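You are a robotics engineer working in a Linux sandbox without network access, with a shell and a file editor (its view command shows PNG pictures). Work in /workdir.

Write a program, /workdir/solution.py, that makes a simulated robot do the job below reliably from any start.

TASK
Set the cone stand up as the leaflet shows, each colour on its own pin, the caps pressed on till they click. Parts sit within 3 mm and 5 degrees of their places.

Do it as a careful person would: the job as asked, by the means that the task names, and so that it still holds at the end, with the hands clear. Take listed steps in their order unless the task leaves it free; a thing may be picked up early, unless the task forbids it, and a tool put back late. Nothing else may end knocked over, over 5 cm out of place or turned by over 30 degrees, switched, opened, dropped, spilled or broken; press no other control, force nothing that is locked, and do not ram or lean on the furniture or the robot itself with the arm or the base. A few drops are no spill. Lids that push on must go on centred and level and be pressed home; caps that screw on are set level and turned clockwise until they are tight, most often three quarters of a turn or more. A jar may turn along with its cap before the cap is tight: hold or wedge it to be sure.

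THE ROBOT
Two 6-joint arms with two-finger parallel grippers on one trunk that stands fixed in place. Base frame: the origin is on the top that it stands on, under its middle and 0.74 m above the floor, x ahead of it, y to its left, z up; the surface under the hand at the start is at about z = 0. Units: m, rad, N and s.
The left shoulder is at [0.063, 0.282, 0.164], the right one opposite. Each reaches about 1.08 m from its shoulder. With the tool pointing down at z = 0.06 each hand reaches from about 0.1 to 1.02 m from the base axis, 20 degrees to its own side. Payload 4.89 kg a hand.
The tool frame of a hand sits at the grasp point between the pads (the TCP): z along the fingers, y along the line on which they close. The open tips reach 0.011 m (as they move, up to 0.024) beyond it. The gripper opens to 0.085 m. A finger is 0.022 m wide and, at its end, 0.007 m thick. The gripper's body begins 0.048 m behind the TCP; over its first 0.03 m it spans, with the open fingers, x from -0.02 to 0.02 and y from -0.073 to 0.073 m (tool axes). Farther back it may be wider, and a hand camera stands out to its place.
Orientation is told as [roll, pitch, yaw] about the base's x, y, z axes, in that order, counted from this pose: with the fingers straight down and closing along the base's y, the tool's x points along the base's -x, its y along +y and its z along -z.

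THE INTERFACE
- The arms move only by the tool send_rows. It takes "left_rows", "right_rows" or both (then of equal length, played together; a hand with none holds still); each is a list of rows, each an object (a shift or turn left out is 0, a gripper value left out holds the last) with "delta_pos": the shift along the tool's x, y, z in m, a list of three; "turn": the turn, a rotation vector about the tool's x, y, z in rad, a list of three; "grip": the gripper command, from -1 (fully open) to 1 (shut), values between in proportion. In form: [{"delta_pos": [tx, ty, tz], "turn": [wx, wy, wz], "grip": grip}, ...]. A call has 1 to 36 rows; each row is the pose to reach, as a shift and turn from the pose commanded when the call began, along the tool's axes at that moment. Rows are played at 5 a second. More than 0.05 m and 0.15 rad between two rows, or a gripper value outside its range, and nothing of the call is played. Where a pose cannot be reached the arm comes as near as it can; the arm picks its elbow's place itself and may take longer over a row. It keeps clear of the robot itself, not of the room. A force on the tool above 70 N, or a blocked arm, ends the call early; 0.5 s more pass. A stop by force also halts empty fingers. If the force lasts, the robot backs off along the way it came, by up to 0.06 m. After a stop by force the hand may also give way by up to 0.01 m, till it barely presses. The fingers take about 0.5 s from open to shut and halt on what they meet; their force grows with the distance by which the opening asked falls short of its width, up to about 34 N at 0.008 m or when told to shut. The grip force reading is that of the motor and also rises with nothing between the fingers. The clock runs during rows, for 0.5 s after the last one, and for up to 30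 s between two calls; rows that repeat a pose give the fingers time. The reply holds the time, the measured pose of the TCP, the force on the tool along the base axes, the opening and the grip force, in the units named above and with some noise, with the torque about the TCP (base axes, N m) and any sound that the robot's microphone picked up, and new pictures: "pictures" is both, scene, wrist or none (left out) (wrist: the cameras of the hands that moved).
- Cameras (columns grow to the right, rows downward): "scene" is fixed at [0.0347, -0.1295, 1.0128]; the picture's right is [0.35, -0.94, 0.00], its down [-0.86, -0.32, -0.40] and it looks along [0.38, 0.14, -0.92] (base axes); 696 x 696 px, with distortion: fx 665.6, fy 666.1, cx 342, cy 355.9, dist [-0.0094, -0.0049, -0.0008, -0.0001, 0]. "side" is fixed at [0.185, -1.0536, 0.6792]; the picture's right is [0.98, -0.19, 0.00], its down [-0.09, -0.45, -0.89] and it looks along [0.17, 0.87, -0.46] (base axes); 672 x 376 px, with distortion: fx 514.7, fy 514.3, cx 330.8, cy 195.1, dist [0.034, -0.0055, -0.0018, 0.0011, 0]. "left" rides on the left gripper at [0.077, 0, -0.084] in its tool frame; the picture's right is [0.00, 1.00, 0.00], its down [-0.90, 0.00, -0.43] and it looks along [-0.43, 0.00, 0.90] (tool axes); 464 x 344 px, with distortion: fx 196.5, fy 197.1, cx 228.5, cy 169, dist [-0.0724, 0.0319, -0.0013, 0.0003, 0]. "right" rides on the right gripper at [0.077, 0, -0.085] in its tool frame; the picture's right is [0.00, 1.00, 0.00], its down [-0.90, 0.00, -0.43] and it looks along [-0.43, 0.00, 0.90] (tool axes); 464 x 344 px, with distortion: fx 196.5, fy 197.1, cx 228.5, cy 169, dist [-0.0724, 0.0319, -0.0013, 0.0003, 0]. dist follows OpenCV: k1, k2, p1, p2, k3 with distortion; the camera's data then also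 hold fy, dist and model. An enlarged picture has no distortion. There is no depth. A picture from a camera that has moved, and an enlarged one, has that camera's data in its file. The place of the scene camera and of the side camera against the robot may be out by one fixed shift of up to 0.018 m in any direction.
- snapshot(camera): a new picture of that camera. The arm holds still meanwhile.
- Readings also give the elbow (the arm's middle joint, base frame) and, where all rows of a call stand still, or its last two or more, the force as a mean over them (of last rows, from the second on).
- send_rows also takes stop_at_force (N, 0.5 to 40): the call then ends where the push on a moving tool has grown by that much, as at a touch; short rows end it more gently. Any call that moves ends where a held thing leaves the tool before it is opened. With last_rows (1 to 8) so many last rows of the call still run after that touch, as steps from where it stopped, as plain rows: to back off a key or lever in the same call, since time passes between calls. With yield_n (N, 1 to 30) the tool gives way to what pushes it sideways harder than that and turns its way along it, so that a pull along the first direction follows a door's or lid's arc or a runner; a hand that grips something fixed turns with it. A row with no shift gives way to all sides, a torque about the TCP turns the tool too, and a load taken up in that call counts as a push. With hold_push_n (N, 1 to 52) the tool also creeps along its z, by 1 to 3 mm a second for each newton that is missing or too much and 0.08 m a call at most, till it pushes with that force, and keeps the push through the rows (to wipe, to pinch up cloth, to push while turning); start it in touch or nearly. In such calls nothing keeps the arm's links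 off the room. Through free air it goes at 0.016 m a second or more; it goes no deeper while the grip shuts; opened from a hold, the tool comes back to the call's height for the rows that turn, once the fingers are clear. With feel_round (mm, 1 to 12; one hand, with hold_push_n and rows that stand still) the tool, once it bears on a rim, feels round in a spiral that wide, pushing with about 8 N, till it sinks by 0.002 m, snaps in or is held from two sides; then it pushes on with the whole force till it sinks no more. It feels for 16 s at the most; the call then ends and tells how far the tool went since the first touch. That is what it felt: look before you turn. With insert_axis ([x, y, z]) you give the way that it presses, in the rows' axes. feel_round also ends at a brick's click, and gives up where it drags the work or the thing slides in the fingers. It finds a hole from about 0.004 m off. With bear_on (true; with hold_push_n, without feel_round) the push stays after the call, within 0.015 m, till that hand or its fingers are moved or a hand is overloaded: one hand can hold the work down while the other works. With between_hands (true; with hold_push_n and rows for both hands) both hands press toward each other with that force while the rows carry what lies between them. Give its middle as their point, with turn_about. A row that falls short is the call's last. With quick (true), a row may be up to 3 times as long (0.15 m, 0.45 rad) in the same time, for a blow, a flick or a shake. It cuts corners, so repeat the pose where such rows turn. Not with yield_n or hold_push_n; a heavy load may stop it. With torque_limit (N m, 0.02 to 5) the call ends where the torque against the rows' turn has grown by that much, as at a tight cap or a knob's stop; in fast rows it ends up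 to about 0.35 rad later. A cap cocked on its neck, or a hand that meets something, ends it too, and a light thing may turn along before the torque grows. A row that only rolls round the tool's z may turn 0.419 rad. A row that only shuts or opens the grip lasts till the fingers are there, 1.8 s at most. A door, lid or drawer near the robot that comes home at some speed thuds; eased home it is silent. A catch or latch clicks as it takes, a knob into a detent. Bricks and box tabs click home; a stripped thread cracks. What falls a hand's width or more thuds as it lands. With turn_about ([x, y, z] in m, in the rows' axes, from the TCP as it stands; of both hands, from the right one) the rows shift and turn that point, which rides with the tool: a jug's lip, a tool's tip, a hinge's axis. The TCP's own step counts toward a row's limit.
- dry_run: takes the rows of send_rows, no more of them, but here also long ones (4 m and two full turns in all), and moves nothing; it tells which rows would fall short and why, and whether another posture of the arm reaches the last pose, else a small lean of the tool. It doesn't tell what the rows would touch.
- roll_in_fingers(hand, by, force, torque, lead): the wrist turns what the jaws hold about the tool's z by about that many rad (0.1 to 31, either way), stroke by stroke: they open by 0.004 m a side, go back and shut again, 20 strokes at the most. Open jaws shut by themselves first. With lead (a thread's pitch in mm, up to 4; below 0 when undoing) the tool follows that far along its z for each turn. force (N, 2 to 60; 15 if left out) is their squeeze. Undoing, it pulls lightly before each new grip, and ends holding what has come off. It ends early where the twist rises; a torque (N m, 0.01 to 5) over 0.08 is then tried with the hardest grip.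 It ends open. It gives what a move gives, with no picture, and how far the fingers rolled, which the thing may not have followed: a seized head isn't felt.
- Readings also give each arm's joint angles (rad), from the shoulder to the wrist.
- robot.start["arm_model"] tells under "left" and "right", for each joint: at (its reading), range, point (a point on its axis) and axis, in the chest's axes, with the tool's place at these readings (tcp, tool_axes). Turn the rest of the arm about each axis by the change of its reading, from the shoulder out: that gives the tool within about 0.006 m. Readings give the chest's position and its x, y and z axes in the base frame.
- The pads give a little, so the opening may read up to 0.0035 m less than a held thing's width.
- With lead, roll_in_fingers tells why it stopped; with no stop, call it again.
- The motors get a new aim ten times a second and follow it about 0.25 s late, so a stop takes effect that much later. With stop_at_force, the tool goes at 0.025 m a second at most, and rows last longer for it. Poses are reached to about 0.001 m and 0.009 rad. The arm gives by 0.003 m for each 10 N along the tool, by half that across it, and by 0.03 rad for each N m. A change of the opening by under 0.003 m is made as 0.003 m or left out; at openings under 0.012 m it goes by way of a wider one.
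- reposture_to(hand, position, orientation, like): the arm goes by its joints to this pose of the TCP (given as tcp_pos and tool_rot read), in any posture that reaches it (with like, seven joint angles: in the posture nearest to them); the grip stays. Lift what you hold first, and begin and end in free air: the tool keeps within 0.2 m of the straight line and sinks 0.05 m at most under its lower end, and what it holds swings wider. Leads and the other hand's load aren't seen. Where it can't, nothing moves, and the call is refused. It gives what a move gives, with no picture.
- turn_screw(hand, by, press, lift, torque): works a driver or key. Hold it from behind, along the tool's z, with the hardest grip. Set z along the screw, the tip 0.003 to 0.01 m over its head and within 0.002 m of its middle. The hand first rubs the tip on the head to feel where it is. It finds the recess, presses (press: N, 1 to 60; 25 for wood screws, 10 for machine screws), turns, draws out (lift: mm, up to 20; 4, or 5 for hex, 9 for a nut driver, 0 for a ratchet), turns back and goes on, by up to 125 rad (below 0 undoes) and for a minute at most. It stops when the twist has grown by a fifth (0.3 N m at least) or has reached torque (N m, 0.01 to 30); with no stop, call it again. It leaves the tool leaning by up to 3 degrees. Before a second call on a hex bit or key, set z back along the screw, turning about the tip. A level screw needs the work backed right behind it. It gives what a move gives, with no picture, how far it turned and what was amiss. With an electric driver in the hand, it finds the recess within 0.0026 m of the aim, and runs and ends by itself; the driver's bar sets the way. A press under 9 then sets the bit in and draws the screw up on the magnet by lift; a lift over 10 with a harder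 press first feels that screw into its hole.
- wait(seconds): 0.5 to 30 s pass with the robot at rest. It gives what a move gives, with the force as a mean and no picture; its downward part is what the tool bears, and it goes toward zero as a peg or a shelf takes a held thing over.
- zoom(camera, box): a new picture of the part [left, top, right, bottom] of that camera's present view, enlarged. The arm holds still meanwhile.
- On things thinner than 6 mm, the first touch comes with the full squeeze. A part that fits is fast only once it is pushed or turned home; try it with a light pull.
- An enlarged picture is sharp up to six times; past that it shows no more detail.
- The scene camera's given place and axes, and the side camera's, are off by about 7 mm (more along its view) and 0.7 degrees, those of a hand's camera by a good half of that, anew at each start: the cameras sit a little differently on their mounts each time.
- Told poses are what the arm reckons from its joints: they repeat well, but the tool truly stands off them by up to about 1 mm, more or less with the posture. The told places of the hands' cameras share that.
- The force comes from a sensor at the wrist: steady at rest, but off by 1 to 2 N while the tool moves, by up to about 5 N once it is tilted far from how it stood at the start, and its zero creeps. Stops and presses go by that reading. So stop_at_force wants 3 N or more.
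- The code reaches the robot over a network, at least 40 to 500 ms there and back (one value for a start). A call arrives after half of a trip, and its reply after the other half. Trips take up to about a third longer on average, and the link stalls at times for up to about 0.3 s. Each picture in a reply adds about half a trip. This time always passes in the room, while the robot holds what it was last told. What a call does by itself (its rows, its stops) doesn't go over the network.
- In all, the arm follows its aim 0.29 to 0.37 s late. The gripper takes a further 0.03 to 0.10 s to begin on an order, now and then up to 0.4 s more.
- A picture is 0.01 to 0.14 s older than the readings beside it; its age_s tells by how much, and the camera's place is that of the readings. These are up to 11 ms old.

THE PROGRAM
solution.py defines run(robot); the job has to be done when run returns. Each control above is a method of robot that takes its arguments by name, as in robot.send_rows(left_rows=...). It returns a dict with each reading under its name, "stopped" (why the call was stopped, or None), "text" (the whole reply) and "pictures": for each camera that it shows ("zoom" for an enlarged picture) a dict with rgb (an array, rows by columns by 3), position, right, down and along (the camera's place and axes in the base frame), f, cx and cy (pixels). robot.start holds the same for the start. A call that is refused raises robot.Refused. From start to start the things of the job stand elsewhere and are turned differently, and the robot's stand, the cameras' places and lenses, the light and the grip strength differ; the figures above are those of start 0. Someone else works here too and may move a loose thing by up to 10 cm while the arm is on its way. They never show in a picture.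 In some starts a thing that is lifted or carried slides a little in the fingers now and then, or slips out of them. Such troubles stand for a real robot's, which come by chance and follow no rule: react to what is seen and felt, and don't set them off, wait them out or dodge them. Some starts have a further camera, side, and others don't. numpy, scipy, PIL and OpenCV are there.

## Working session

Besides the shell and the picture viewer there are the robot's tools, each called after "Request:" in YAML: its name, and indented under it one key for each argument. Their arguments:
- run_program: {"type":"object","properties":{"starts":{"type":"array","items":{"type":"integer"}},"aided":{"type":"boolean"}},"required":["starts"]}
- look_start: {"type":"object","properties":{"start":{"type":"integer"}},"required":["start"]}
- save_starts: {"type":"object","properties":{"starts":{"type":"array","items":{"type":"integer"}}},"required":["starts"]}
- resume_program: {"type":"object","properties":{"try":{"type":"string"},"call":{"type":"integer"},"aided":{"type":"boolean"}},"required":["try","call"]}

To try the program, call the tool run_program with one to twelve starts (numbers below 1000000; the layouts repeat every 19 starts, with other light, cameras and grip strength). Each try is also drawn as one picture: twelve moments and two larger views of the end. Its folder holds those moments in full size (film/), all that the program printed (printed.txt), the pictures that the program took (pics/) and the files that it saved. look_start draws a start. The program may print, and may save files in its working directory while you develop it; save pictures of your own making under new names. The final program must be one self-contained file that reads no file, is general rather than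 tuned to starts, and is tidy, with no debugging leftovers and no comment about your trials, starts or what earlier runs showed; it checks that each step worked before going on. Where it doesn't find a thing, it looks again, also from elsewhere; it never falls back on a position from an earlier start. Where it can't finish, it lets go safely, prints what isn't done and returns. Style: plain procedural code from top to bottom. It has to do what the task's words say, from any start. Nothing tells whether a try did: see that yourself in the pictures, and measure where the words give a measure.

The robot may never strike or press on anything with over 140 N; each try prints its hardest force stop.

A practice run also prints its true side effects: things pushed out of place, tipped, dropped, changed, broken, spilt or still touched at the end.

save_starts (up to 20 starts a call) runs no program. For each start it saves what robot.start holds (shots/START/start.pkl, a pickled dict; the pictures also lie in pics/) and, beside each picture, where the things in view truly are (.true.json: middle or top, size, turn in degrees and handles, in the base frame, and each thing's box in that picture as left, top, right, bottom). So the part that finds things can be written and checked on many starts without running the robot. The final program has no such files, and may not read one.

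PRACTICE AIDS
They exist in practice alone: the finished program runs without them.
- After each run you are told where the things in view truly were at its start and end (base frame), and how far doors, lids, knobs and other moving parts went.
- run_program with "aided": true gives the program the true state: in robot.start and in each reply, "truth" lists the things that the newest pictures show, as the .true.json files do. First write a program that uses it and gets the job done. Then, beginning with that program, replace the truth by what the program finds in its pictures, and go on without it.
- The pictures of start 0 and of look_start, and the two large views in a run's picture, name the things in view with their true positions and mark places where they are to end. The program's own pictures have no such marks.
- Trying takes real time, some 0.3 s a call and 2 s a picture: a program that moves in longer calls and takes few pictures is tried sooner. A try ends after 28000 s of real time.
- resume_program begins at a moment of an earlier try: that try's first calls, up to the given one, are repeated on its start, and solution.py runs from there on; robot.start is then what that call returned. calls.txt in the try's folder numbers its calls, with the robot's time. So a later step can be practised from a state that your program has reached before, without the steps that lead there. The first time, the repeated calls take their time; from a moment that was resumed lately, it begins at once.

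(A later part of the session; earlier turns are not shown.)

```bash
cd /workdir && cat src/50_vision.py src/55_search.py
```

```text
# ---------------------------------------------------------------- pictures

CAMERA_MOUNT = pose((0.077, 0, -0.0843), np.array([[0, -0.9028, -0.4301], [1, 0, 0], [0, -0.4301, 0.9028]]))

USUAL_WOOD = np.array([0.18, -0.33, 4.6])

# Log of red and of blue over green, counted from the table's wood: lowest and highest.
TINTS = {"wood": ((-0.10, -0.14), (0.09, 0.11)), "grey": ((-0.36, 0.13), (-0.06, 0.48)),
         "orange": ((0.13, -1.4), (0.62, -0.04)), "red": ((0.45, 0.0), (1.6, 0.6)),
         "teal": ((-1.8, 0.0), (-0.5, 0.6)), "yellow": ((-0.22, -1.7), (0.13, -0.38))}


def camera_pose(job, picture):
    return picture["told"] @ job["camera_fix"][picture["hand"]]


def project(job, picture, points):
    """Pixels and depths of points."""
    local = place(inverse(camera_pose(job, picture)), points)
    depth = local[..., 2]
    return local[..., :2] / np.maximum(depth, 0.005)[..., None] * picture["f"] + picture["centre"], depth


def on_plane(job, picture, pixels, height):
    """Where the rays through pixels meet a level plane."""
    camera = camera_pose(job, picture)
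    slopes = (np.asarray(pixels, float) - picture["centre"]) / picture["f"]
    rays = np.concatenate([slopes, np.ones_like(slopes[..., :1])], axis=-1) @ camera[:3, :3].T
    return camera[:3, 3] + rays * ((height - camera[2, 3]) / np.minimum(rays[..., 2:], -1e-3))


def look_up(job, picture, image, points):
    """The values of an image at points of the room; 0 outside it."""
    pixels, depth = project(job, picture, points)
    columns, rows = np.moveaxis(np.round(pixels).astype(int), -1, 0)
    inside = (depth > 0.02) & (columns >= 0) & (columns < image.shape[1]) & (rows >= 0) & (rows < image.shape[0])
    return np.where(inside, image[rows * inside, columns * inside], 0)


def read_picture(job, hand, shot):
    """A picture together with where the robot stood when it was taken."""
    left, _, right = np.linalg.svd(np.c_[shot["right"], shot["down"], shot["along"]])
    rgb = np.asarray(shot["rgb"], np.float32)
    load = load_of(job, hand)
    screens = [(gripper_model(opening_of(job, hand)), tool(job, hand))]
    own, other = standing_spheres(job, hand), standing_spheres(job, OTHER[hand])
    return {"hand": hand, "told": pose(shot["position"], left @ right), "f": shot["f"],
            "centre": np.array([shot["cx"], shot["cy"]]), "rgb": rgb,
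            "smooth": cv2.GaussianBlur(22 * np.sqrt(rgb + 10), (0, 0), 0.8),
            "screens": screens, "load": load, "load_pose": load and load["pose"],
            "arms": (np.vstack([own[0][:WRIST - 4], other[0]]), np.r_[own[1][:WRIST - 4], other[1]])}


def photograph(job, hand, points=None, margin=0.012):
    """A picture by a hand's camera: of all it sees, or enlarged to show some points."""
    lens = job["lenses"][hand]
    size = np.array(lens["rgb"].shape[1::-1])
    low, high = np.zeros(2), size
    if points is not None:
        local = place(inverse(tool(job, hand) @ CAMERA_MOUNT @ job["camera_fix"][hand]), np.atleast_2d(points))
        depth = local[:, 2:].clip(0.03)
        rays = np.c_[(local[:, :2] / depth).clip(-1.4, 1.4), np.ones(len(local))]
        matrix = np.array([[lens["f"], 0, lens["cx"]], [0, lens.get("fy", lens["f"]), lens["cy"]], [0, 0, 1]])
        pixels = cv2.projectPoints(rays, np.zeros(3), np.zeros(3), matrix, np.asarray(lens.get("dist", [0.0] * 5), float))[0][:, 0]
        pad = margin * lens["f"] / depth
        low, high = (pixels - pad).min(axis=0).clip(0, size), (pixels + pad).max(axis=0).clip(0, size)
        half = size / 2 * np.clip(((high - low) / size).max(), 1 / 6, 1)
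        middle = ((low + high) / 2).clip(half, size - half)
        low, high = middle - half, middle + half
    reply = job["robot"].zoom(camera=hand, box=[int(round(value)) for value in (*low, *high)])
    return read_picture(job, hand, reply["pictures"]["zoom"])


def portrait(job, hand, part, margin=0.012):
    return photograph(job, hand, place(part["pose"], corners_of(part["model"])), margin)


def fill_hull(job, picture, mask, points):
    pixels, depth = project(job, picture, points)
    if depth.max() > 0.005:
        hull = cv2.convexHull(np.round(pixels.clip(-4000, 4000) * 4).astype(np.int32))
        cv2.fillConvexPoly(mask, hull, 1, cv2.LINE_8, 2)


def silhouette(job, picture, model, at, grow=0.0):
    mask = np.zeros(picture["rgb"].shape[:2], np.uint8)
    for shape in solids(model):
        corners = shape["corners"] + grow * np.sign(np.round(shape["corners"] - shape["corners"].mean(axis=0), 6))
        fill_hull(job, picture, mask, place(at, corners))
    return mask > 0


def robot_mask(job, picture):
    """The pixels that show the robot."""
    if "robot" not in picture:
        mask = np.zeros(picture["rgb"].shape[:2], np.uint8)
        eye = camera_pose(job, picture)[:3, 3]
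        circle = ring(1, 1)[0]
        for centre, radius in zip(*picture["arms"]):
            if project(job, picture, centre)[1] > radius:
                fill_hull(job, picture, mask, centre + 1.05 * radius * circle @ aligning(UP, unit(centre - eye)).T)
        mask = (mask > 0) | silhouette(job, picture, POST[:4], pose(), 0.003)
        picture["robot"] = mask | silhouette(job, picture, *picture["screens"][0], 0.003)
    return picture["robot"]


def taken_mask(job, picture, without=()):
    """The pixels that show the robot or a thing whose place is known."""
    mask = robot_mask(job, picture).copy()
    for part in known(job, without):
        at = picture["load_pose"] if part is picture["load"] else part["pose"]
        mask |= silhouette(job, picture, part["model"], at, 0.003)
    return mask


def free_mask(job, picture, part):
    """The pixels in which a part can be told by its colour."""
    without = [part] + [job["base"]] * (part["colour"] != "pale")
    if part is job["base"]:
        without += [other for other in job["parts"] if other["seat"]]
    key = b"".join(other["pose"].tobytes() for other in known(job, without))
    if picture.get("free", (None,))[0] != key:
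        picture["free"] = (key, ~taken_mask(job, picture, without))
    return picture["free"][1]


def table_mask(job, picture):
    """The pixels whose rays end on the table, ahead of the robot and short of the walls."""
    rows, columns = np.indices(picture["rgb"].shape[:2])
    ground = on_plane(job, picture, np.dstack([columns, rows]), 0.0)
    return (ground[..., 0] > -0.06) & np.all(ground[..., :2] < job["walls"], axis=-1) & (ground[..., 1] > -1.5)


def colours(job, picture):
    """Masks of the colours in a picture, judged against the table's wood."""
    if "colours" not in picture:
        logs = np.log(cv2.GaussianBlur(picture["rgb"], (0, 0), 0.8) + 6)
        tint = np.dstack([logs[..., 0] - logs[..., 1], logs[..., 2] - logs[..., 1], logs[..., 1]])
        wood = job["wood"][picture["hand"]]
        samples = tint[table_mask(job, picture) & ~robot_mask(job, picture)][::7]
        wide = picture["f"] < job["lenses"][picture["hand"]]["f"] * 1.3
        for width in (0.2, 0.12, 0.08) if wide else (0.08,):
            close = samples[np.linalg.norm(samples[:, :2] - wood[:2], axis=1) < width]
            wood = np.median(close, axis=0) if len(close) > 1000 else wood
        if wide:
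            job["wood"][picture["hand"]] = wood
        tint -= wood
        masks = {name: np.all((tint[..., :2] > low) & (tint[..., :2] < high), axis=-1)
                 for name, (low, high) in TINTS.items()}
        masks["orange"] |= (picture["rgb"][..., 0] > 248) & (tint[..., 1] < -0.2)
        masks["black"] = masks["grey"] & (tint[..., 2] < -0.3)
        masks["pale"] = masks["grey"] & (tint[..., 2] > -0.55)
        picture["colours"] = masks
    return picture["colours"]


# ---------------------------------------------------------------- matching a model's edges

ON_TABLE = np.diag([0.008, 0.008, 0.0005, 0.002, 0.002, 0.1])
UNBOUND = np.diag([0.006, 0.006, 0.008, 0.3, 0.3, 0.3])
CAMERA_DOUBT = np.array([0.004, 0.004, 0.004, 0.007, 0.007, 0.007])


def visible_edges(job, picture, part, at):
    """Points of a part's edges that are in plain view, with their pixels and normals there."""
    eye = camera_pose(job, picture)[:3, 3]
    step = 5 * np.linalg.norm(eye - middle_of(part, at)) / picture["f"]
    points, tangents = model_edges(part["model"], place(inverse(at), eye), step)
    points, tangents = place(at, points), tangents @ at[:3, :3].T
    pixels, depth = project(job, picture, points)
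    keep = (depth > 0.03) & np.all((pixels > 4) & (pixels < np.array(picture["rgb"].shape[1::-1]) - 5), axis=1)
    riding = riders(job, part, at)
    screens = picture["screens"] + [(other["model"], moved) for other, moved in riding]
    screens += [(other["model"], picture["load_pose"] if other is picture["load"] else other["pose"])
                for other in known(job, [part, *(other for other, _ in riding)])]
    for model, frame in screens:
        if keep.any():
            back = inverse(frame)
            local_eye, local = place(back, eye), place(back, points[keep])
            corners = 1000 * corners_of(model)
            close = hidden_by([box(corners.min(axis=0), corners.max(axis=0))], local_eye, local, 0.001)
            keep[np.flatnonzero(keep)[close]] = ~hidden_by(model, local_eye, local[close], 0.001)
    points, pixels = points[keep], pixels[keep]
    along = unit(project(job, picture, points + 1e-4 * tangents[keep])[0] - pixels)
    return points, pixels, np.c_[-along[:, 1], along[:, 0]]


def nearest_edges(picture, pixels, normals, reach):
    """Along each normal: the offset in pixels of the likeliest edge within reach, and how clear it is."""
    offsets = np.arange(-reach - 1.5, reach + 1.6, 0.5)
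    line = pixels[:, None] + offsets[None, :, None] * normals[:, None]
    sideways = np.c_[-normals[:, 1], normals[:, 0]][:, None]
    profile = sum(cv2.remap(picture["smooth"], (line + shift * sideways).astype(np.float32), None,
                            cv2.INTER_LINEAR, borderMode=cv2.BORDER_REPLICATE) for shift in range(-2, 3)) / 5
    slope, offsets = np.linalg.norm(profile[:, 4:] - profile[:, :-4], axis=2), offsets[2:-2]
    peaks = (slope[:, 1:-1] >= slope[:, :-2]) & (slope[:, 1:-1] > slope[:, 2:])
    merit = peaks * slope[:, 1:-1].clip(0, 40) * np.exp(-1.1 * (offsets[1:-1] / reach) ** 2)
    rows, best = np.arange(len(pixels)), merit.argmax(axis=1) + 1
    before, strength, after = (slope[rows, best + shift] for shift in (-1, 0, 1))
    fraction = (0.5 * (before - after) / np.minimum(before - 2 * strength + after, -1e-6)).clip(-1, 1)
    return offsets[best] + 0.5 * fraction, ((strength - 4) / 16).clip(0, 1) * (merit.max(axis=1) > 0)


def edge_equations(job, picture, part, at, reach):
    """Per edge point: how it moves with the part and with the camera, its offset, weight and tolerance."""
    points, pixels, normals = visible_edges(job, picture, part, at)
    if len(points) < 6:
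        return np.zeros((0, 16))
    camera = camera_pose(job, picture)
    local = place(inverse(camera), points)
    span = float(np.clip(reach * picture["f"] / np.median(local[:, 2]), 2.5, 40))
    offsets, clarity = nearest_edges(picture, pixels, normals, span)
    push = np.c_[normals, -np.sum(normals * local[:, :2], axis=1) / local[:, 2]] * picture["f"] / local[:, 2:]
    in_room = push @ camera[:3, :3].T
    share = min(1.0, 80 / len(points))
    return np.c_[in_room, np.cross(points - middle_of(part, at), in_room), -push, -np.cross(local, push),
                 offsets, clarity, np.full(len(points), share), np.full(len(points), max(0.9, span / 3))]


def displaced(part, at, six):
    """A part's pose after a shift and a turn about its middle."""
    pivot = middle_of(part, at)
    return pose(pivot) @ nudge(six) @ pose(-pivot) @ at


def fit(job, part, pictures, start, freedom, reach, lead=np.zeros(6), calibrate=False):
    """Moves a part's model onto the edges in pictures.

    The columns of freedom are the errors to expect of the start, as shifts and turns in the base's
    axes, and lead is a first guess at them. With calibrate, the camera's place is corrected as well.
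    Gives the pose, the share of edges found, and the errors as found.
    """
    doubt = block_diag(freedom, np.diag(CAMERA_DOUBT * calibrate))
    at, moved, support = displaced(part, start, freedom @ lead), np.r_[lead, np.zeros(6)], 0.0
    for width in np.r_[reach, np.geomspace(reach, 0.0005, 6), 0.0005]:
        rows = np.vstack([edge_equations(job, picture, part, at, width) for picture in pictures])
        if len(rows) < 12:
            return start, 0.0, lead
        slopes, (offsets, clarity, share, tolerance) = rows[:, :12] @ doubt, rows[:, 12:].T
        step = np.zeros(12)
        for _ in range(6):
            misses = offsets - slopes @ step
            weights = clarity * share / (1 + (misses / tolerance) ** 2) ** 2
            step = np.linalg.solve(slopes.T @ (slopes * weights[:, None]) + np.eye(12),
                                   slopes.T @ (weights * offsets) - moved)
        moved += step
        step = doubt @ step
        at = displaced(part, at, step[:6])
        job["camera_fix"][pictures[0]["hand"]] = job["camera_fix"][pictures[0]["hand"]] @ nudge(step[6:])
        support = float(np.mean((np.abs(misses) < 1.2) * np.minimum(1, 4 * clarity)))
    return at, support, moved[:6]


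def hunt(job, part, pictures, start, freedom, reach, tries, enough=0.8):
    """Fits again and again from scattered guesses, so that no wrong edge can hold the model."""
    best = fit(job, part, pictures, start, freedom, reach)
    for index in range(tries):
        if best[1] > enough:
            break
        scatter = job["random"].normal(size=6)
        found = fit(job, part, pictures, start, freedom, reach, best[2] + 0.5 * scatter if index % 2 else scatter)
        if found[1] > best[1] + 0.01:
            best = found
    return best[:2]


def likeness(job, part, pictures, at):
    """How well a part's outline and its colour agree in pictures, and how much of it is in view."""
    hits = misses = seen = 0.0
    for picture in pictures:
        body = silhouette(job, picture, part["model"], at)
        if not body.any():
            continue
        free, masks = free_mask(job, picture, part), colours(job, picture)
        rim = silhouette(job, picture, part["model"], at, 0.008) & ~silhouette(job, picture, part["model"], at, 0.001)
        pixels = project(job, picture, place(at, corners_of(part["model"])))[0]
        framed = np.mean(np.all((pixels >= 0) & (pixels < body.shape[::-1]), axis=1))
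        own = masks[part["colour"]]
        foreign = masks["wood"] if part["kind"] == "cone" else ~own
        seen = max(seen, framed * np.sum(body & free) / body.sum())
        for other, moved in riders(job, part, at):
            free = free & ~silhouette(job, picture, other["model"], moved, 0.003)
        hits += np.sum(body & free & own) / body.sum()
        misses += (np.sum(body & free & foreign) + np.sum(rim & free & own)) / body.sum()
    return hits / (hits + misses + 0.02), seen


# ---------------------------------------------------------------- finding things

MAP_STEP = 0.003
MAP_X, MAP_Y = np.arange(-0.05, 0.9, MAP_STEP), np.arange(-0.7, 0.8, MAP_STEP)

# Length, width and height of the flat pale top by which a part is found.
SLABS = {"base": (0.25, 0.13, 0.018), "guide": (0.19, 0.025, 0.028), "mast": (0.25, 0.012, 0.012),
         "leaflet": (0.42, 0.19, 0.0)}


def ground_share(job, pictures, images, masks, height):
    """A map of a level plane: of the pictures that show each spot, the share in which it is marked."""
    spots = np.stack(np.meshgrid(MAP_X, MAP_Y, [height], indexing="ij"), axis=-1)[:, :, 0]
    votes = np.array([look_up(job, picture, mask * (1 + image), spots)
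                      for picture, image, mask in zip(pictures, images, masks)])
    seen = (votes > 0).sum(axis=0)
    return ((votes == 2).sum(axis=0) / np.maximum(seen, 1)).astype(np.float32), seen > 0


def find_walls(job, pictures):
    """The table ends at the walls ahead and on the left."""
    wood, _ = ground_share(job, pictures, [colours(job, p)["wood"] for p in pictures],
                           [~robot_mask(job, p) for p in pictures], 0.0)
    table = cv2.morphologyEx((wood > 0.3).astype(np.uint8), cv2.MORPH_OPEN, np.ones((9, 9), np.uint8))
    rows, columns = np.flatnonzero(table.sum(axis=1) > 30), np.flatnonzero(table.sum(axis=0) > 30)
    if len(rows) and len(columns):
        job["walls"] = np.array([MAP_X[rows[-1]], MAP_Y[columns[-1]]])


def slab_guesses(job, part, pictures, allowed):
    """Places and directions where a pale oblong of a part's size stands out from the table."""
    length, width, height = SLABS[part["kind"]]
    free = [free_mask(job, picture, part) & table_mask(job, picture) for picture in pictures]
    if part["kind"] == "leaflet":
        wood, seen = ground_share(job, pictures, [colours(job, p)["wood"] for p in pictures], free, height)
        share = (wood == 0).astype(np.float32)
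    else:
        if any(other["seat"] for other in job["parts"]):
            free = [mask & (colours(job, p)["pale"] | colours(job, p)["wood"]) for mask, p in zip(free, pictures)]
        share, seen = ground_share(job, pictures, [colours(job, p)["pale"] for p in pictures], free, height)
    signed = np.where(seen, 2 * share - 1, 0).astype(np.float32)
    span = np.arange(-int(0.6 * np.hypot(length, width) / MAP_STEP), int(0.6 * np.hypot(length, width) / MAP_STEP) + 1)
    x, y = np.meshgrid(span * MAP_STEP, span * MAP_STEP, indexing="ij")
    best, best_yaw = np.full(signed.shape, -2.0), np.zeros(signed.shape)
    for yaw in np.radians(np.arange(0, 180, 2 if width < 0.02 else 4)):
        outside = np.maximum(np.abs(x * np.cos(yaw) + y * np.sin(yaw)) - length / 2,
                             np.abs(y * np.cos(yaw) - x * np.sin(yaw)) - width / 2)
        inner, rim = outside <= 0, (outside > 0.002) & (outside < 0.011)
        score = cv2.filter2D(signed, -1, (inner / inner.sum() - rim / rim.sum()).astype(np.float32) / 2,
                             borderType=cv2.BORDER_CONSTANT)
        best_yaw[score > best] = yaw
        best = np.maximum(best, score)
    spots = np.stack(np.meshgrid(MAP_X, MAP_Y, indexing="ij"), axis=-1)
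    best[~allowed(spots)] = -2
    for _ in range(2):
        peak = np.unravel_index(best.argmax(), best.shape)
        if best[peak] > 0.35:
            yield (*spots[peak], best_yaw[peak])
        best[np.linalg.norm(spots - spots[peak], axis=-1) < 0.06] = -2


def blob_guesses(job, part, pictures, allowed):
    """Places and directions of patches of a part's colour that have about its size."""
    guesses = []
    for picture in pictures:
        mask = colours(job, picture)[part["colour"]] & free_mask(job, picture, part)
        mask = cv2.morphologyEx(mask.astype(np.uint8), cv2.MORPH_OPEN, np.ones((3, 3), np.uint8))
        for outline in cv2.findContours(mask, cv2.RETR_EXTERNAL, cv2.CHAIN_APPROX_NONE)[0]:
            moments = cv2.moments(outline)
            if moments["m00"] < 25:
                continue
            pixel = np.array([moments["m10"], moments["m01"]]) / moments["m00"]
            spot = on_plane(job, picture, pixel, MIDDLES[part["kind"]][2])
            if not allowed(spot[:2]):
                continue
            usual = silhouette(job, picture, part["model"], flat_pose(*spot[:2]) @ RESTS[part["kind"]][0]).sum()
            if 0.2 < moments["m00"] / max(usual, 1) < 4:
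                guesses.append((abs(np.log(moments["m00"] / usual)), picture, pixel, outline[:, 0]))
    return [guess[1:] for guess in sorted(guesses, key=lambda guess: guess[0])]


def starting_poses(job, part, pictures, allowed, fallen):
    """Poses from which to start matching a part's model."""
    rests = RESTS[part["kind"]] if fallen else RESTS[part["kind"]][:1]
    if part["kind"] in SLABS:
        for (x, y, yaw), rest, flip in itertools.product(slab_guesses(job, part, pictures, allowed), rests, (0, np.pi)):
            yield flat_pose(x, y, yaw + flip) @ rest
        if len(RESTS[part["kind"]]) == 1 and not (fallen and part["kind"] == "mast"):
            return
    tried = []
    for picture, pixel, outline in blob_guesses(job, part, pictures, allowed):
        for (index, rest), floor in itertools.product(enumerate(rests), (0, PLATE_TOP)):
            spot = on_plane(job, picture, pixel, floor + middle_of(part, rest)[2])
            on_plate = distance_to(MODELS["base"][:1], place(inverse(job["base"]["pose"]), spot * (1, 1, 0))) < 0.01
            if (floor and not on_plate) or any(index == done and np.linalg.norm(spot - other) < 0.008 for done, other in tried):
                continue
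            tried.append((index, spot))
            longest = heading(np.linalg.svd(on_plane(job, picture, outline, spot[2]) - spot, full_matrices=False)[2][0])
            turns = 2 if part["kind"] in SLABS else 1 if abs(rest[2, 2]) > 0.99 else 12
            for yaw in longest + 2 * np.pi * np.arange(turns) / turns:
                yield flat_pose(spot[0], spot[1], yaw, floor) @ rest


def search(job, part, pictures, near=None, within=0.13, fallen=False, hints=()):
    """Looks for a part in pictures, anywhere on the table or near a place; gives its pose or None."""
    def allowed(spots):
        on_table = np.all(spots < job["walls"], axis=-1) & (spots[..., 0] > -0.06) & (spots[..., 1] > -0.68)
        return on_table if near is None else on_table & (np.linalg.norm(spots - near[:2], axis=-1) < within)

    def rate(at, support):
        alike, seen = likeness(job, part, pictures, at)
        if part["kind"] == "mast" and abs(at[2, 2]) > 0.9:
            alike = support - 0.2  # Upright, it mirrors the table, so its colour tells nothing.
        return alike * support * (alike > 0.5 and seen > 0.4 and support > 0.4), support, at

    starts = [(likeness(job, part, pictures, start)[0], start)
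              for start in starting_poses(job, part, pictures, allowed, fallen)]
    starts = [*hints] + [start for alike, start in sorted(starts, key=lambda entry: -entry[0]) if alike > 0.25]
    reach = 0.025 if part["kind"] == "leaflet" else 0.006
    found = [(0, 0, None)]
    for start in starts[:12 if fallen else 4]:
        found.append(rate(*hunt(job, part, pictures, start, ON_TABLE, reach, 5, 0.72)))
        if not fallen and found[-1][0] > 0.45:
            break
    best = max(found, key=lambda entry: entry[0])
    if fallen and best[1] < 0.75:
        for start in starts[:3 + len(hints)]:
            askew = rate(*hunt(job, part, pictures, start, UNBOUND, reach, 12, 0.75))
            best = askew if askew[0] > best[0] + 0.06 else best
    return best[2]


def find_clutter(job, pictures):
    """Marks the room taken by other things: spots through which no picture sees the table."""
    spots = np.stack(np.meshgrid(np.arange(0.0, job["walls"][0], 0.01), np.arange(-0.8, job["walls"][1], 0.01),
                                 np.arange(0.015, 0.29, 0.015), indexing="ij"), axis=-1).reshape(-1, 3)
    clear, filled = np.zeros(len(spots), bool), np.zeros(len(spots), int)
    for picture in pictures:
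        usable = table_mask(job, picture) & ~taken_mask(job, picture)
        other = (usable & ~colours(job, picture)["wood"]).astype(np.uint8)
        other = cv2.dilate(cv2.morphologyEx(other, cv2.MORPH_OPEN, np.ones((3, 3), np.uint8)), np.ones((5, 5), np.uint8))
        votes = look_up(job, picture, usable * (1 + other), spots)
        clear |= votes == 1
        filled += votes == 2
    spots = spots[~clear & (filled >= 2)]
    for part in known(job):
        spots = spots[distance_to(part["model"], place(inverse(part["pose"]), spots)) > 0.025]
    job["clutter"] = cKDTree(np.vstack([spots, -9 * UP]))
```

```bash
cd /workdir && cat src/60_looking.py src/65_planning.py
```

```text
# ---------------------------------------------------------------- looking

def camera_at(position, yaw, lean):
    """The tool pose that puts the hand's camera at a position."""
    rotation = tool_rotation(yaw, lean)
    return pose(position - rotation @ CAMERA_MOUNT[:3, 3], rotation)


def view_of(point, yaw, lean, distance):
    """The tool pose from which the hand's camera sees a point clear of the fingers."""
    sight = tool_rotation(yaw, lean) @ CAMERA_MOUNT[:3, :3] @ unit(np.array([0, -0.15, 1]))
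    return camera_at(point - distance * sight, yaw, lean)


def look_from(job, hand, point, yaws, leans, distance):
    """Takes a hand to the safest of some views of a point; tells whether it got to one."""
    views = np.array([view_of(point, yaw, np.radians(lean), distance) for yaw in yaws for lean in leans])
    costs = prospects(job, hand, views[:, None])
    return any(costs[index] < BLOCKED and go_to(job, hand, [views[index]]) for index in np.argsort(costs)[:3])


def overview(job):
    """Pictures of the whole table from high above it."""
    pictures = []
    for hand in HANDS:
        rise(job, hand, max(0.0, 0.39 - tool(job, hand)[2, 3]))
        glide(job, hand, pose((0.42, 0.29 * SIDE[hand], 0.42), TOOL_DOWN))
    for hand in HANDS:
        for x, y, yaw, lean in ((0.38, 0.27, 0, -5), (0.36, 0.27, 0, 25), (0.32, 0.05, -30, 25), (0.40, 0.05, 0, -5)):
            glide(job, hand, camera_at((x, y * SIDE[hand], 0.5), np.radians(yaw * SIDE[hand]), np.radians(lean)))
            pictures.append(photograph(job, hand))
        glide(job, hand, pose((0.42, 0.29 * SIDE[hand], 0.42), TOOL_DOWN))
    return pictures


def calibrate(job, pictures):
    """Finds where the cameras truly sit on their hands from their pictures of the base."""
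    base = job["base"]
    for hand in HANDS:
        own = [picture for picture in pictures if picture["hand"] == hand]
        if own:
            at = hunt(job, base, own, base["pose"], ON_TABLE, 0.006, 4)[0]
            for reach in (0.006, 0.002):
                at = fit(job, base, own, at, ON_TABLE, reach, calibrate=True)[0]
            set_pose(job, base, at)


def calibrate_closely(job, hand):
    pictures = []
    for yaw, lean in ((-2.1, 10), (-0.7, -20), (0.7, 15), (2.1, -15), (0, 30)):
        yaws = yaw - 0.5 * SIDE[hand] + np.array([0, -0.3, 0.3])
        if look_from(job, hand, middle_of(job["base"]) + 0.02 * UP, yaws, (lean, lean / 2), 0.3):
            pictures.append(portrait(job, hand, job["base"]))
    calibrate(job, pictures)


def take_stock(job, pictures):
    for part in job["parts"]:
        if part["pose"] is None:
            part["pose"] = search(job, part, pictures)
    find_clutter(job, pictures)


def survey(job):
    """Finds the walls, the parts and what else stands about, and calibrates the cameras."""
    base = job["base"]
    pictures = overview(job)
    find_walls(job, pictures)
    base["pose"] = search(job, base, pictures)
    for x, y in itertools.product((0.3, 0.5), (0.0, 0.25, -0.25)):
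        if base["pose"] is None:
            pictures += views_round(job, np.array([x, y, 0]), 0.5)
            base["pose"] = search(job, base, pictures)
    if base["pose"] is None:
        raise Setback("the base is not to be seen")
    calibrate(job, pictures)
    take_stock(job, pictures)
    if look_from(job, "right", np.array([0.36, -0.5, 0]), (0, 0.5, -0.5), (10, 20), 0.52):
        pictures.append(photograph(job, "right"))
        find_clutter(job, pictures)
    for hand in HANDS:
        calibrate_closely(job, hand)
    take_stock(job, pictures)


def measure(job, part, pictures, freedom=ON_TABLE, reach=0.003, tries=6, enough=0.8):
    """Refines a part's pose in pictures; tells whether it was there."""
    at, support = hunt(job, part, pictures, part["pose"], freedom, reach, tries, enough)
    if support > 0.65:
        set_pose(job, part, at)
    return support > 0.65


def eye_of(job, hand):
    return (tool(job, hand) @ CAMERA_MOUNT @ job["camera_fix"][hand])[:3, 3]


def stretch_sight(job, mast, factor):
    """Moves the held mast's lower end along the camera's line of sight, swinging it about the pads."""
    eye, tip, axis = eye_of(job, mast["hand"]), mast["pose"][:3, 3], mast["pose"][:3, 2]
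    pads = tip + axis * (axis @ (place(tool(job, mast["hand"]), (0, 0, 0.013)) - tip))
    tip = eye + factor * (tip - eye)
    set_pose(job, mast, pose(tip, aligning(axis, unit(pads - tip)) @ mast["pose"][:3, :3]))


def measure_tip(job, mast):
    """Finds in which direction the held mast's lower end is seen; its distance is only told by touch."""
    hand, tip, along = mast["hand"], mast["pose"][:3, 3], mast["pose"][:3, 2]
    across, eye = tool(job, hand)[:3, 1], eye_of(job, hand)
    axes = np.c_[np.cross(across, along), across, along]
    freedom = block_diag(axes * (0.0002, 0.0015, 0.006), axes * (0.015, 0.04, 0.01))
    if not measure(job, mast, [photograph(job, hand, tip, 0.035)], freedom, 0.003, 30, 0.92):
        raise Setback("the mast cannot be made out in the fingers")
    stretch_sight(job, mast, np.linalg.norm(tip - eye) / np.linalg.norm(mast["pose"][:3, 3] - eye))


def measure_load(job, part):
    """Finds how a part sits between the pads, where it may have slid or swivelled."""
    if part["kind"] == "mast":
        return measure_tip(job, part)
    hand = part["hand"]
    axes = tool(job, hand)[:3, :3]
    pictures = [portrait(job, hand, part, 0.008)]
    firm = block_diag(axes * (0.001, 0.002, 0.001), axes * (0.015, 0.015, 0.015))
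    at, support = hunt(job, part, pictures, part["pose"], firm, 0.002, 4)
    if support > 0.76:
        return set_pose(job, part, at)
    pictures = [portrait(job, hand, part, 0.025)]
    loose = block_diag(axes * (0.005, 0.002, 0.007), axes * (0.04, 0.12, 0.04))
    if not measure(job, part, pictures, loose, 0.003, 60):
        raise Setback(f"the {name_of(part)} cannot be made out in the fingers")


def refresh(job, pictures):
    """Drops what is known of loose parts that pictures show to be gone; tells whether there were any."""
    gone = False
    for part in known(job):
        if not part["hand"] and not part["seat"] and part["kind"] not in ("base", "leaflet"):
            alike, seen = likeness(job, part, pictures, part["pose"])
            if seen > 0.8 and alike < 0.3:
                lose(part)
                gone = True
    return gone


def views_round(job, point, distance, part=None):
    """Pictures of a place from two sides, by a hand that is free: wide ones, or of one part."""
    pictures = []
    for hand in sorted(HANDS, key=lambda hand: np.linalg.norm(job["feet"][hand] + (0.3, 0, 0) - point)):
        if len(pictures) < 2 and not load_of(job, hand):
            set_opening(job, hand, FULLY_OPEN)
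            first = job["random"].uniform(-1.6, -0.6)
            for yaw in (first, first + 2.0):
                if look_from(job, hand, point, yaw + np.linspace(-0.6, 0.6, 5), (-10, 10), distance):
                    pictures.append(portrait(job, hand, part, 0.03) if part else photograph(job, hand))
    return pictures


def relocate(job, part, hints=()):
    """Looks for a part that is not where it was: first round that place, then all over the table."""
    part["sought"] = True
    near = part["last_seen"] if part["last_seen"] is not None else np.array([0.3, 0, 0])
    spots = [np.array([x, y, 0.0]) for x in (0.15, 0.45) for y in (-0.4, -0.15, 0.1, 0.35)]
    pictures = []
    for spot in [near * (1, 1, 0)] + sorted(spots, key=lambda spot: np.linalg.norm(spot - near)):
        pictures = pictures[-2:] + views_round(job, spot, 0.42)
        if not pictures:
            continue
        refresh(job, pictures[-2:])
        part["pose"] = search(job, part, pictures, fallen=True, hints=hints)
        if part["pose"] is not None:
            rough = part["pose"]
            close = views_round(job, middle_of(part), 0.3, part)
            part["pose"] = search(job, part, close + pictures[-1:], middle_of(part), 0.05, True, [rough, *hints])
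            if part["pose"] is not None:
                return
    raise Setback(f"the {name_of(part)} is not to be seen")


def relocate_base(job):
    """Looks for the base, with all that is fitted to it, round the place where it was."""
    base = job["base"]
    for _ in range(3):
        pictures = views_round(job, middle_of(base), 0.45)
        at = search(job, base, pictures, middle_of(base), 0.16, hints=[base["pose"]]) if pictures else None
        if at is not None:
            return set_pose(job, base, at)
    raise Setback("the base is not to be seen")


# ---------------------------------------------------------------- choosing hand and grip

# The height of a part's underside once it is home, and how far it travels on its pin or in its socket.
SEAT_HEIGHTS = {"holder": 0.018, "cone": 0.0222, "cap": 0.1352, "mast": 0.018, "guide": 0.243}
TRAVELS = {"holder": 0.128, "cone": 0.124, "cap": 0.011, "mast": 0.040, "guide": 0.025}
HOVER = 0.025
CLEAR_OF_PINS = 0.17


def both_ways(*grips):
    return [(sign * lean, *rest) for lean, *rest in grips for sign in (1, -1)]


# Ways to hold a part: the hand's lean and yaw on it in degrees, the height of the pads on its axis,
# their overlap and the width between them in mm, and a penalty. The later ones suit fallen parts.
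GRIPS = {
    "holder": [(25, 0, 33, 11, 37, 0), (35, 0, 33, 11, 37, 0.15), (45, 0, 30, 11, 38, 0.3),
               (-45, 0, 30, 11, 38, 0.8), (-58, 0, 28, 11, 38, 1.0)]
              + both_ways((0, 0, 30, 11, 37, 1), (80, 0, 23, 11, 39, 1.5), (105, 0, 23, 11, 39, 1.5),
                          (135, 0, 6, 11, 50, 2), (160, 0, 6, 11, 50, 2.2)),
    "cone": [(0, 0, 85, 11, 46, 0)]
            + both_ways((20, 0, 85, 11, 46, 0.2), (45, 0, 68, 11, 50, 0.4), (58, 0, 65, 11, 50, 0.7),
                        (75, 0, 62, 11, 51, 1.2), (96, 0, 58, 11, 52, 1.5), (115, 0, 50, 11, 54, 2),
                        (145, 0, 30, 11, 58, 2.5)),
    "cap": [(0, 0, 6, 11, 32, 0)]
           + both_ways((20, 0, 6, 11, 32, 0.3), (45, 0, 6, 9, 32, 0.8), (58, 0, 6, 9, 32, 1.2),
                       (90, 0, 7, 9, 32, 2), (135, 0, 6, 9, 32, 2), (150, 0, 6, 9, 32, 2.2), (175, 0, 6, 9, 32, 2.5)),
    "mast": [(-45, 0, 130, 11, 12, 0), (-45, 0, 150, 11, 12, 0.1), (-45, 0, 170, 11, 12, 0.2),
             (-55, 0, 135, 11, 12, 0.15), (-35, 0, 135, 11, 12, 0.15), (-65, 0, 115, 11, 12, 2)],
    "guide": [(0, 0, 28, 11, 25, 0), (20, 0, 28, 11, 25, 0.2), (-20, 0, 28, 11, 25, 0.3)]
             + both_ways((45, 0, 28, 11, 25, 0.8), (90, 90, 10, 10, 25, 1), (135, 90, 8, 7, 25, 2),
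                         (175, 90, 8, 11, 25, 2.5)),
}


def seat_pose(job, seat):
    return job["base"]["pose"] @ pose((*seat["spot"], SEAT_HEIGHTS[seat["kind"]]))


def column(at, height):
    """Poses straight down to a pose."""
    return np.array([shifted(at, share * height * UP) for share in (1, 0.8, 0.6, 0.4, 0.2, 0.1, 0)])


def from_above(at):
    """Whether a tool pose comes down on the table with its fingers side by side."""
    return abs(at[2, 1]) < 0.2 and at[2, 2] < -0.45


def pad_height(at, width):
    """How high the lowest corner of the pads is."""
    return place(at, [(x, y, finger_tip(width)) for x in (-0.011, 0.011) for y in (-width / 2, width / 2)])[:, 2].min()


def floor_under(job, part):
    """The height of what a part lies on: the base's plate or the table."""
    spot = place(inverse(job["base"]["pose"]), middle_of(part) * (1, 1, 0) + 0.009 * UP)
    return PLATE_TOP * (distance_to(MODELS["base"][:1], spot) < 0)


def pick_height(job, part):
    return 0.15 if floor_under(job, part) else 0.1


def grasps(job, part, lean, yaw, height, overlap, width):
    """Tool poses that take a part where it is with one grip, each with the part's matching turn."""
    grip = (pose((0, 0, height / 1000), tool_rotation(*np.radians([yaw, lean])))
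            @ pose((0, 0, overlap / 1000 - finger_tip(width / 1000))))
    for symmetry in symmetries(part["kind"]):
        at = part["pose"] @ symmetry @ grip
        if from_above(at):
            yield shifted(at, max(0.0, floor_under(job, part) + 0.0015 - pad_height(at, width / 1000)) * UP), symmetry


def seat_options(job, part, hand, grip, width, seat):
    """Ways to bring a part in a grip to its seat, best first: risk, its turn there, and the tool's run."""
    kind, home = part["kind"], seat_pose(job, seat)
    turns = [symmetry for symmetry in symmetries(kind) if symmetry[2, 2] > 0]
    height = max(TRAVELS[kind] + HOVER, CLEAR_OF_PINS - home[2, 3])
    runs = np.array([column(home @ symmetry @ inverse(grip), height) for symmetry in turns])
    costs = prospects(job, hand, runs, hand_spheres(width + 0.012, part, grip), [part], "stand")
    costs += BLOCKED * (runs[:, 0, 2, 2] > 0.2)
    if kind == "mast":
        socket = place(home, [(x, y, TRAVELS[kind]) for x in (-0.01, 0.01) for y in (-0.01, 0.01)])
        for index, other in itertools.product(range(len(runs)), known(job, [part])):
            back = inverse(other["pose"])
            if other["seat"]:
                eye = place(back @ runs[index, 3], CAMERA_MOUNT[:3, 3])
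                costs[index] += 3 * hidden_by(other["model"], eye, place(back, socket), 0.003).any()
    return [(costs[index], turns[index], runs[index]) for index in np.argsort(costs) if costs[index] < BLOCKED]


def free_spots(job, part):
    """A few places on the table with room all round, not far from a part."""
    spots = np.array(list(itertools.product(np.arange(0.15, 0.6, 0.025), np.arange(-0.35, 0.4, 0.025), [0.015])))
    room = np.min([job["clutter"].query(spots)[0], (job["walls"] - spots[:, :2]).min(axis=1) - 0.05]
                  + [np.linalg.norm(spots - foot, axis=1) - 0.17 for foot in job["feet"].values()]
                  + [model_gaps(other["model"], other["pose"], spots[:, None], np.zeros(1))
                     for other in known(job, [part])], axis=0)
    merit = room.clip(None, 0.11) - 0.08 * np.linalg.norm(spots[:, :2] - middle_of(part)[:2], axis=1)
    chosen = []
    for spot in spots[np.argsort(-merit)]:
        if len(chosen) < 4 and all(np.linalg.norm(spot - other) > 0.08 for other in chosen):
            chosen.append(spot)
    return chosen


def table_options(job, part, hand, grip, width):
    """Ways to set a part in a grip down, upright if it can be: risk, its pose there, and the tool's run."""
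    goals = []
    for rest, flip in itertools.product(RESTS[part["kind"]], (0, np.pi)):
        at = rest @ flat_pose(0, 0, flip)
        if from_above(at @ inverse(grip)) and pad_height(at @ inverse(grip), width) > 0.0005:
            goals += [flat_pose(spot[0], spot[1], yaw) @ at for spot in free_spots(job, part)
                      for yaw in TWELVE_WAYS]
    if not goals:
        return []
    runs = np.array([column(goal @ inverse(grip), 0.08) for goal in goals])
    costs = prospects(job, hand, runs, hand_spheres(width + 0.016, part, grip), [part], "table")
    costs += [5 * (1 - goal[2, 2]) for goal in goals]
    return [(costs[index], goals[index], runs[index]) for index in np.argsort(costs) if costs[index] < BLOCKED]


def pick_plans(job, part, seat):
    """Ways to take a part, best first: straight to its seat, or else to set it down the better way up."""
    picks = []
    for hand, (*grip, penalty) in itertools.product(HANDS, GRIPS[part["kind"]]):
        options, width = list(grasps(job, part, *grip)), grip[-1] / 1000
        if options:
            runs = np.array([column(at, pick_height(job, part)) for at, _ in options])
            costs = prospects(job, hand, runs, hand_spheres(width + 0.02), [part], "table")
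            costs += penalty + job["random"].uniform(0, 0.02 + 0.15 * seat["steps"], len(costs))
            best = [{"cost": costs[index], "hand": hand, "run": runs[index], "turn": options[index][1], "width": width}
                    for index in np.argsort(costs)[:3] if costs[index] < BLOCKED]
            picks += [best] if best else []
    plans = []
    for direct in (True, False):
        for best in picks:
            hand, width = best[0]["hand"], best[0]["width"]
            grip = inverse(best[0]["run"][-1]) @ part["pose"] @ best[0]["turn"]
            onward = (seat_options(job, part, hand, grip, width, seat) if direct
                      else table_options(job, part, hand, grip, width))
            plans += [dict(plan, cost=plan["cost"] + cost + 4 * (not direct), direct=direct)
                      for plan in best for cost, *_ in onward[:1]]
        if plans and min(plan["cost"] for plan in plans) < 5:
            break
    return sorted(plans, key=lambda plan: plan["cost"])
```

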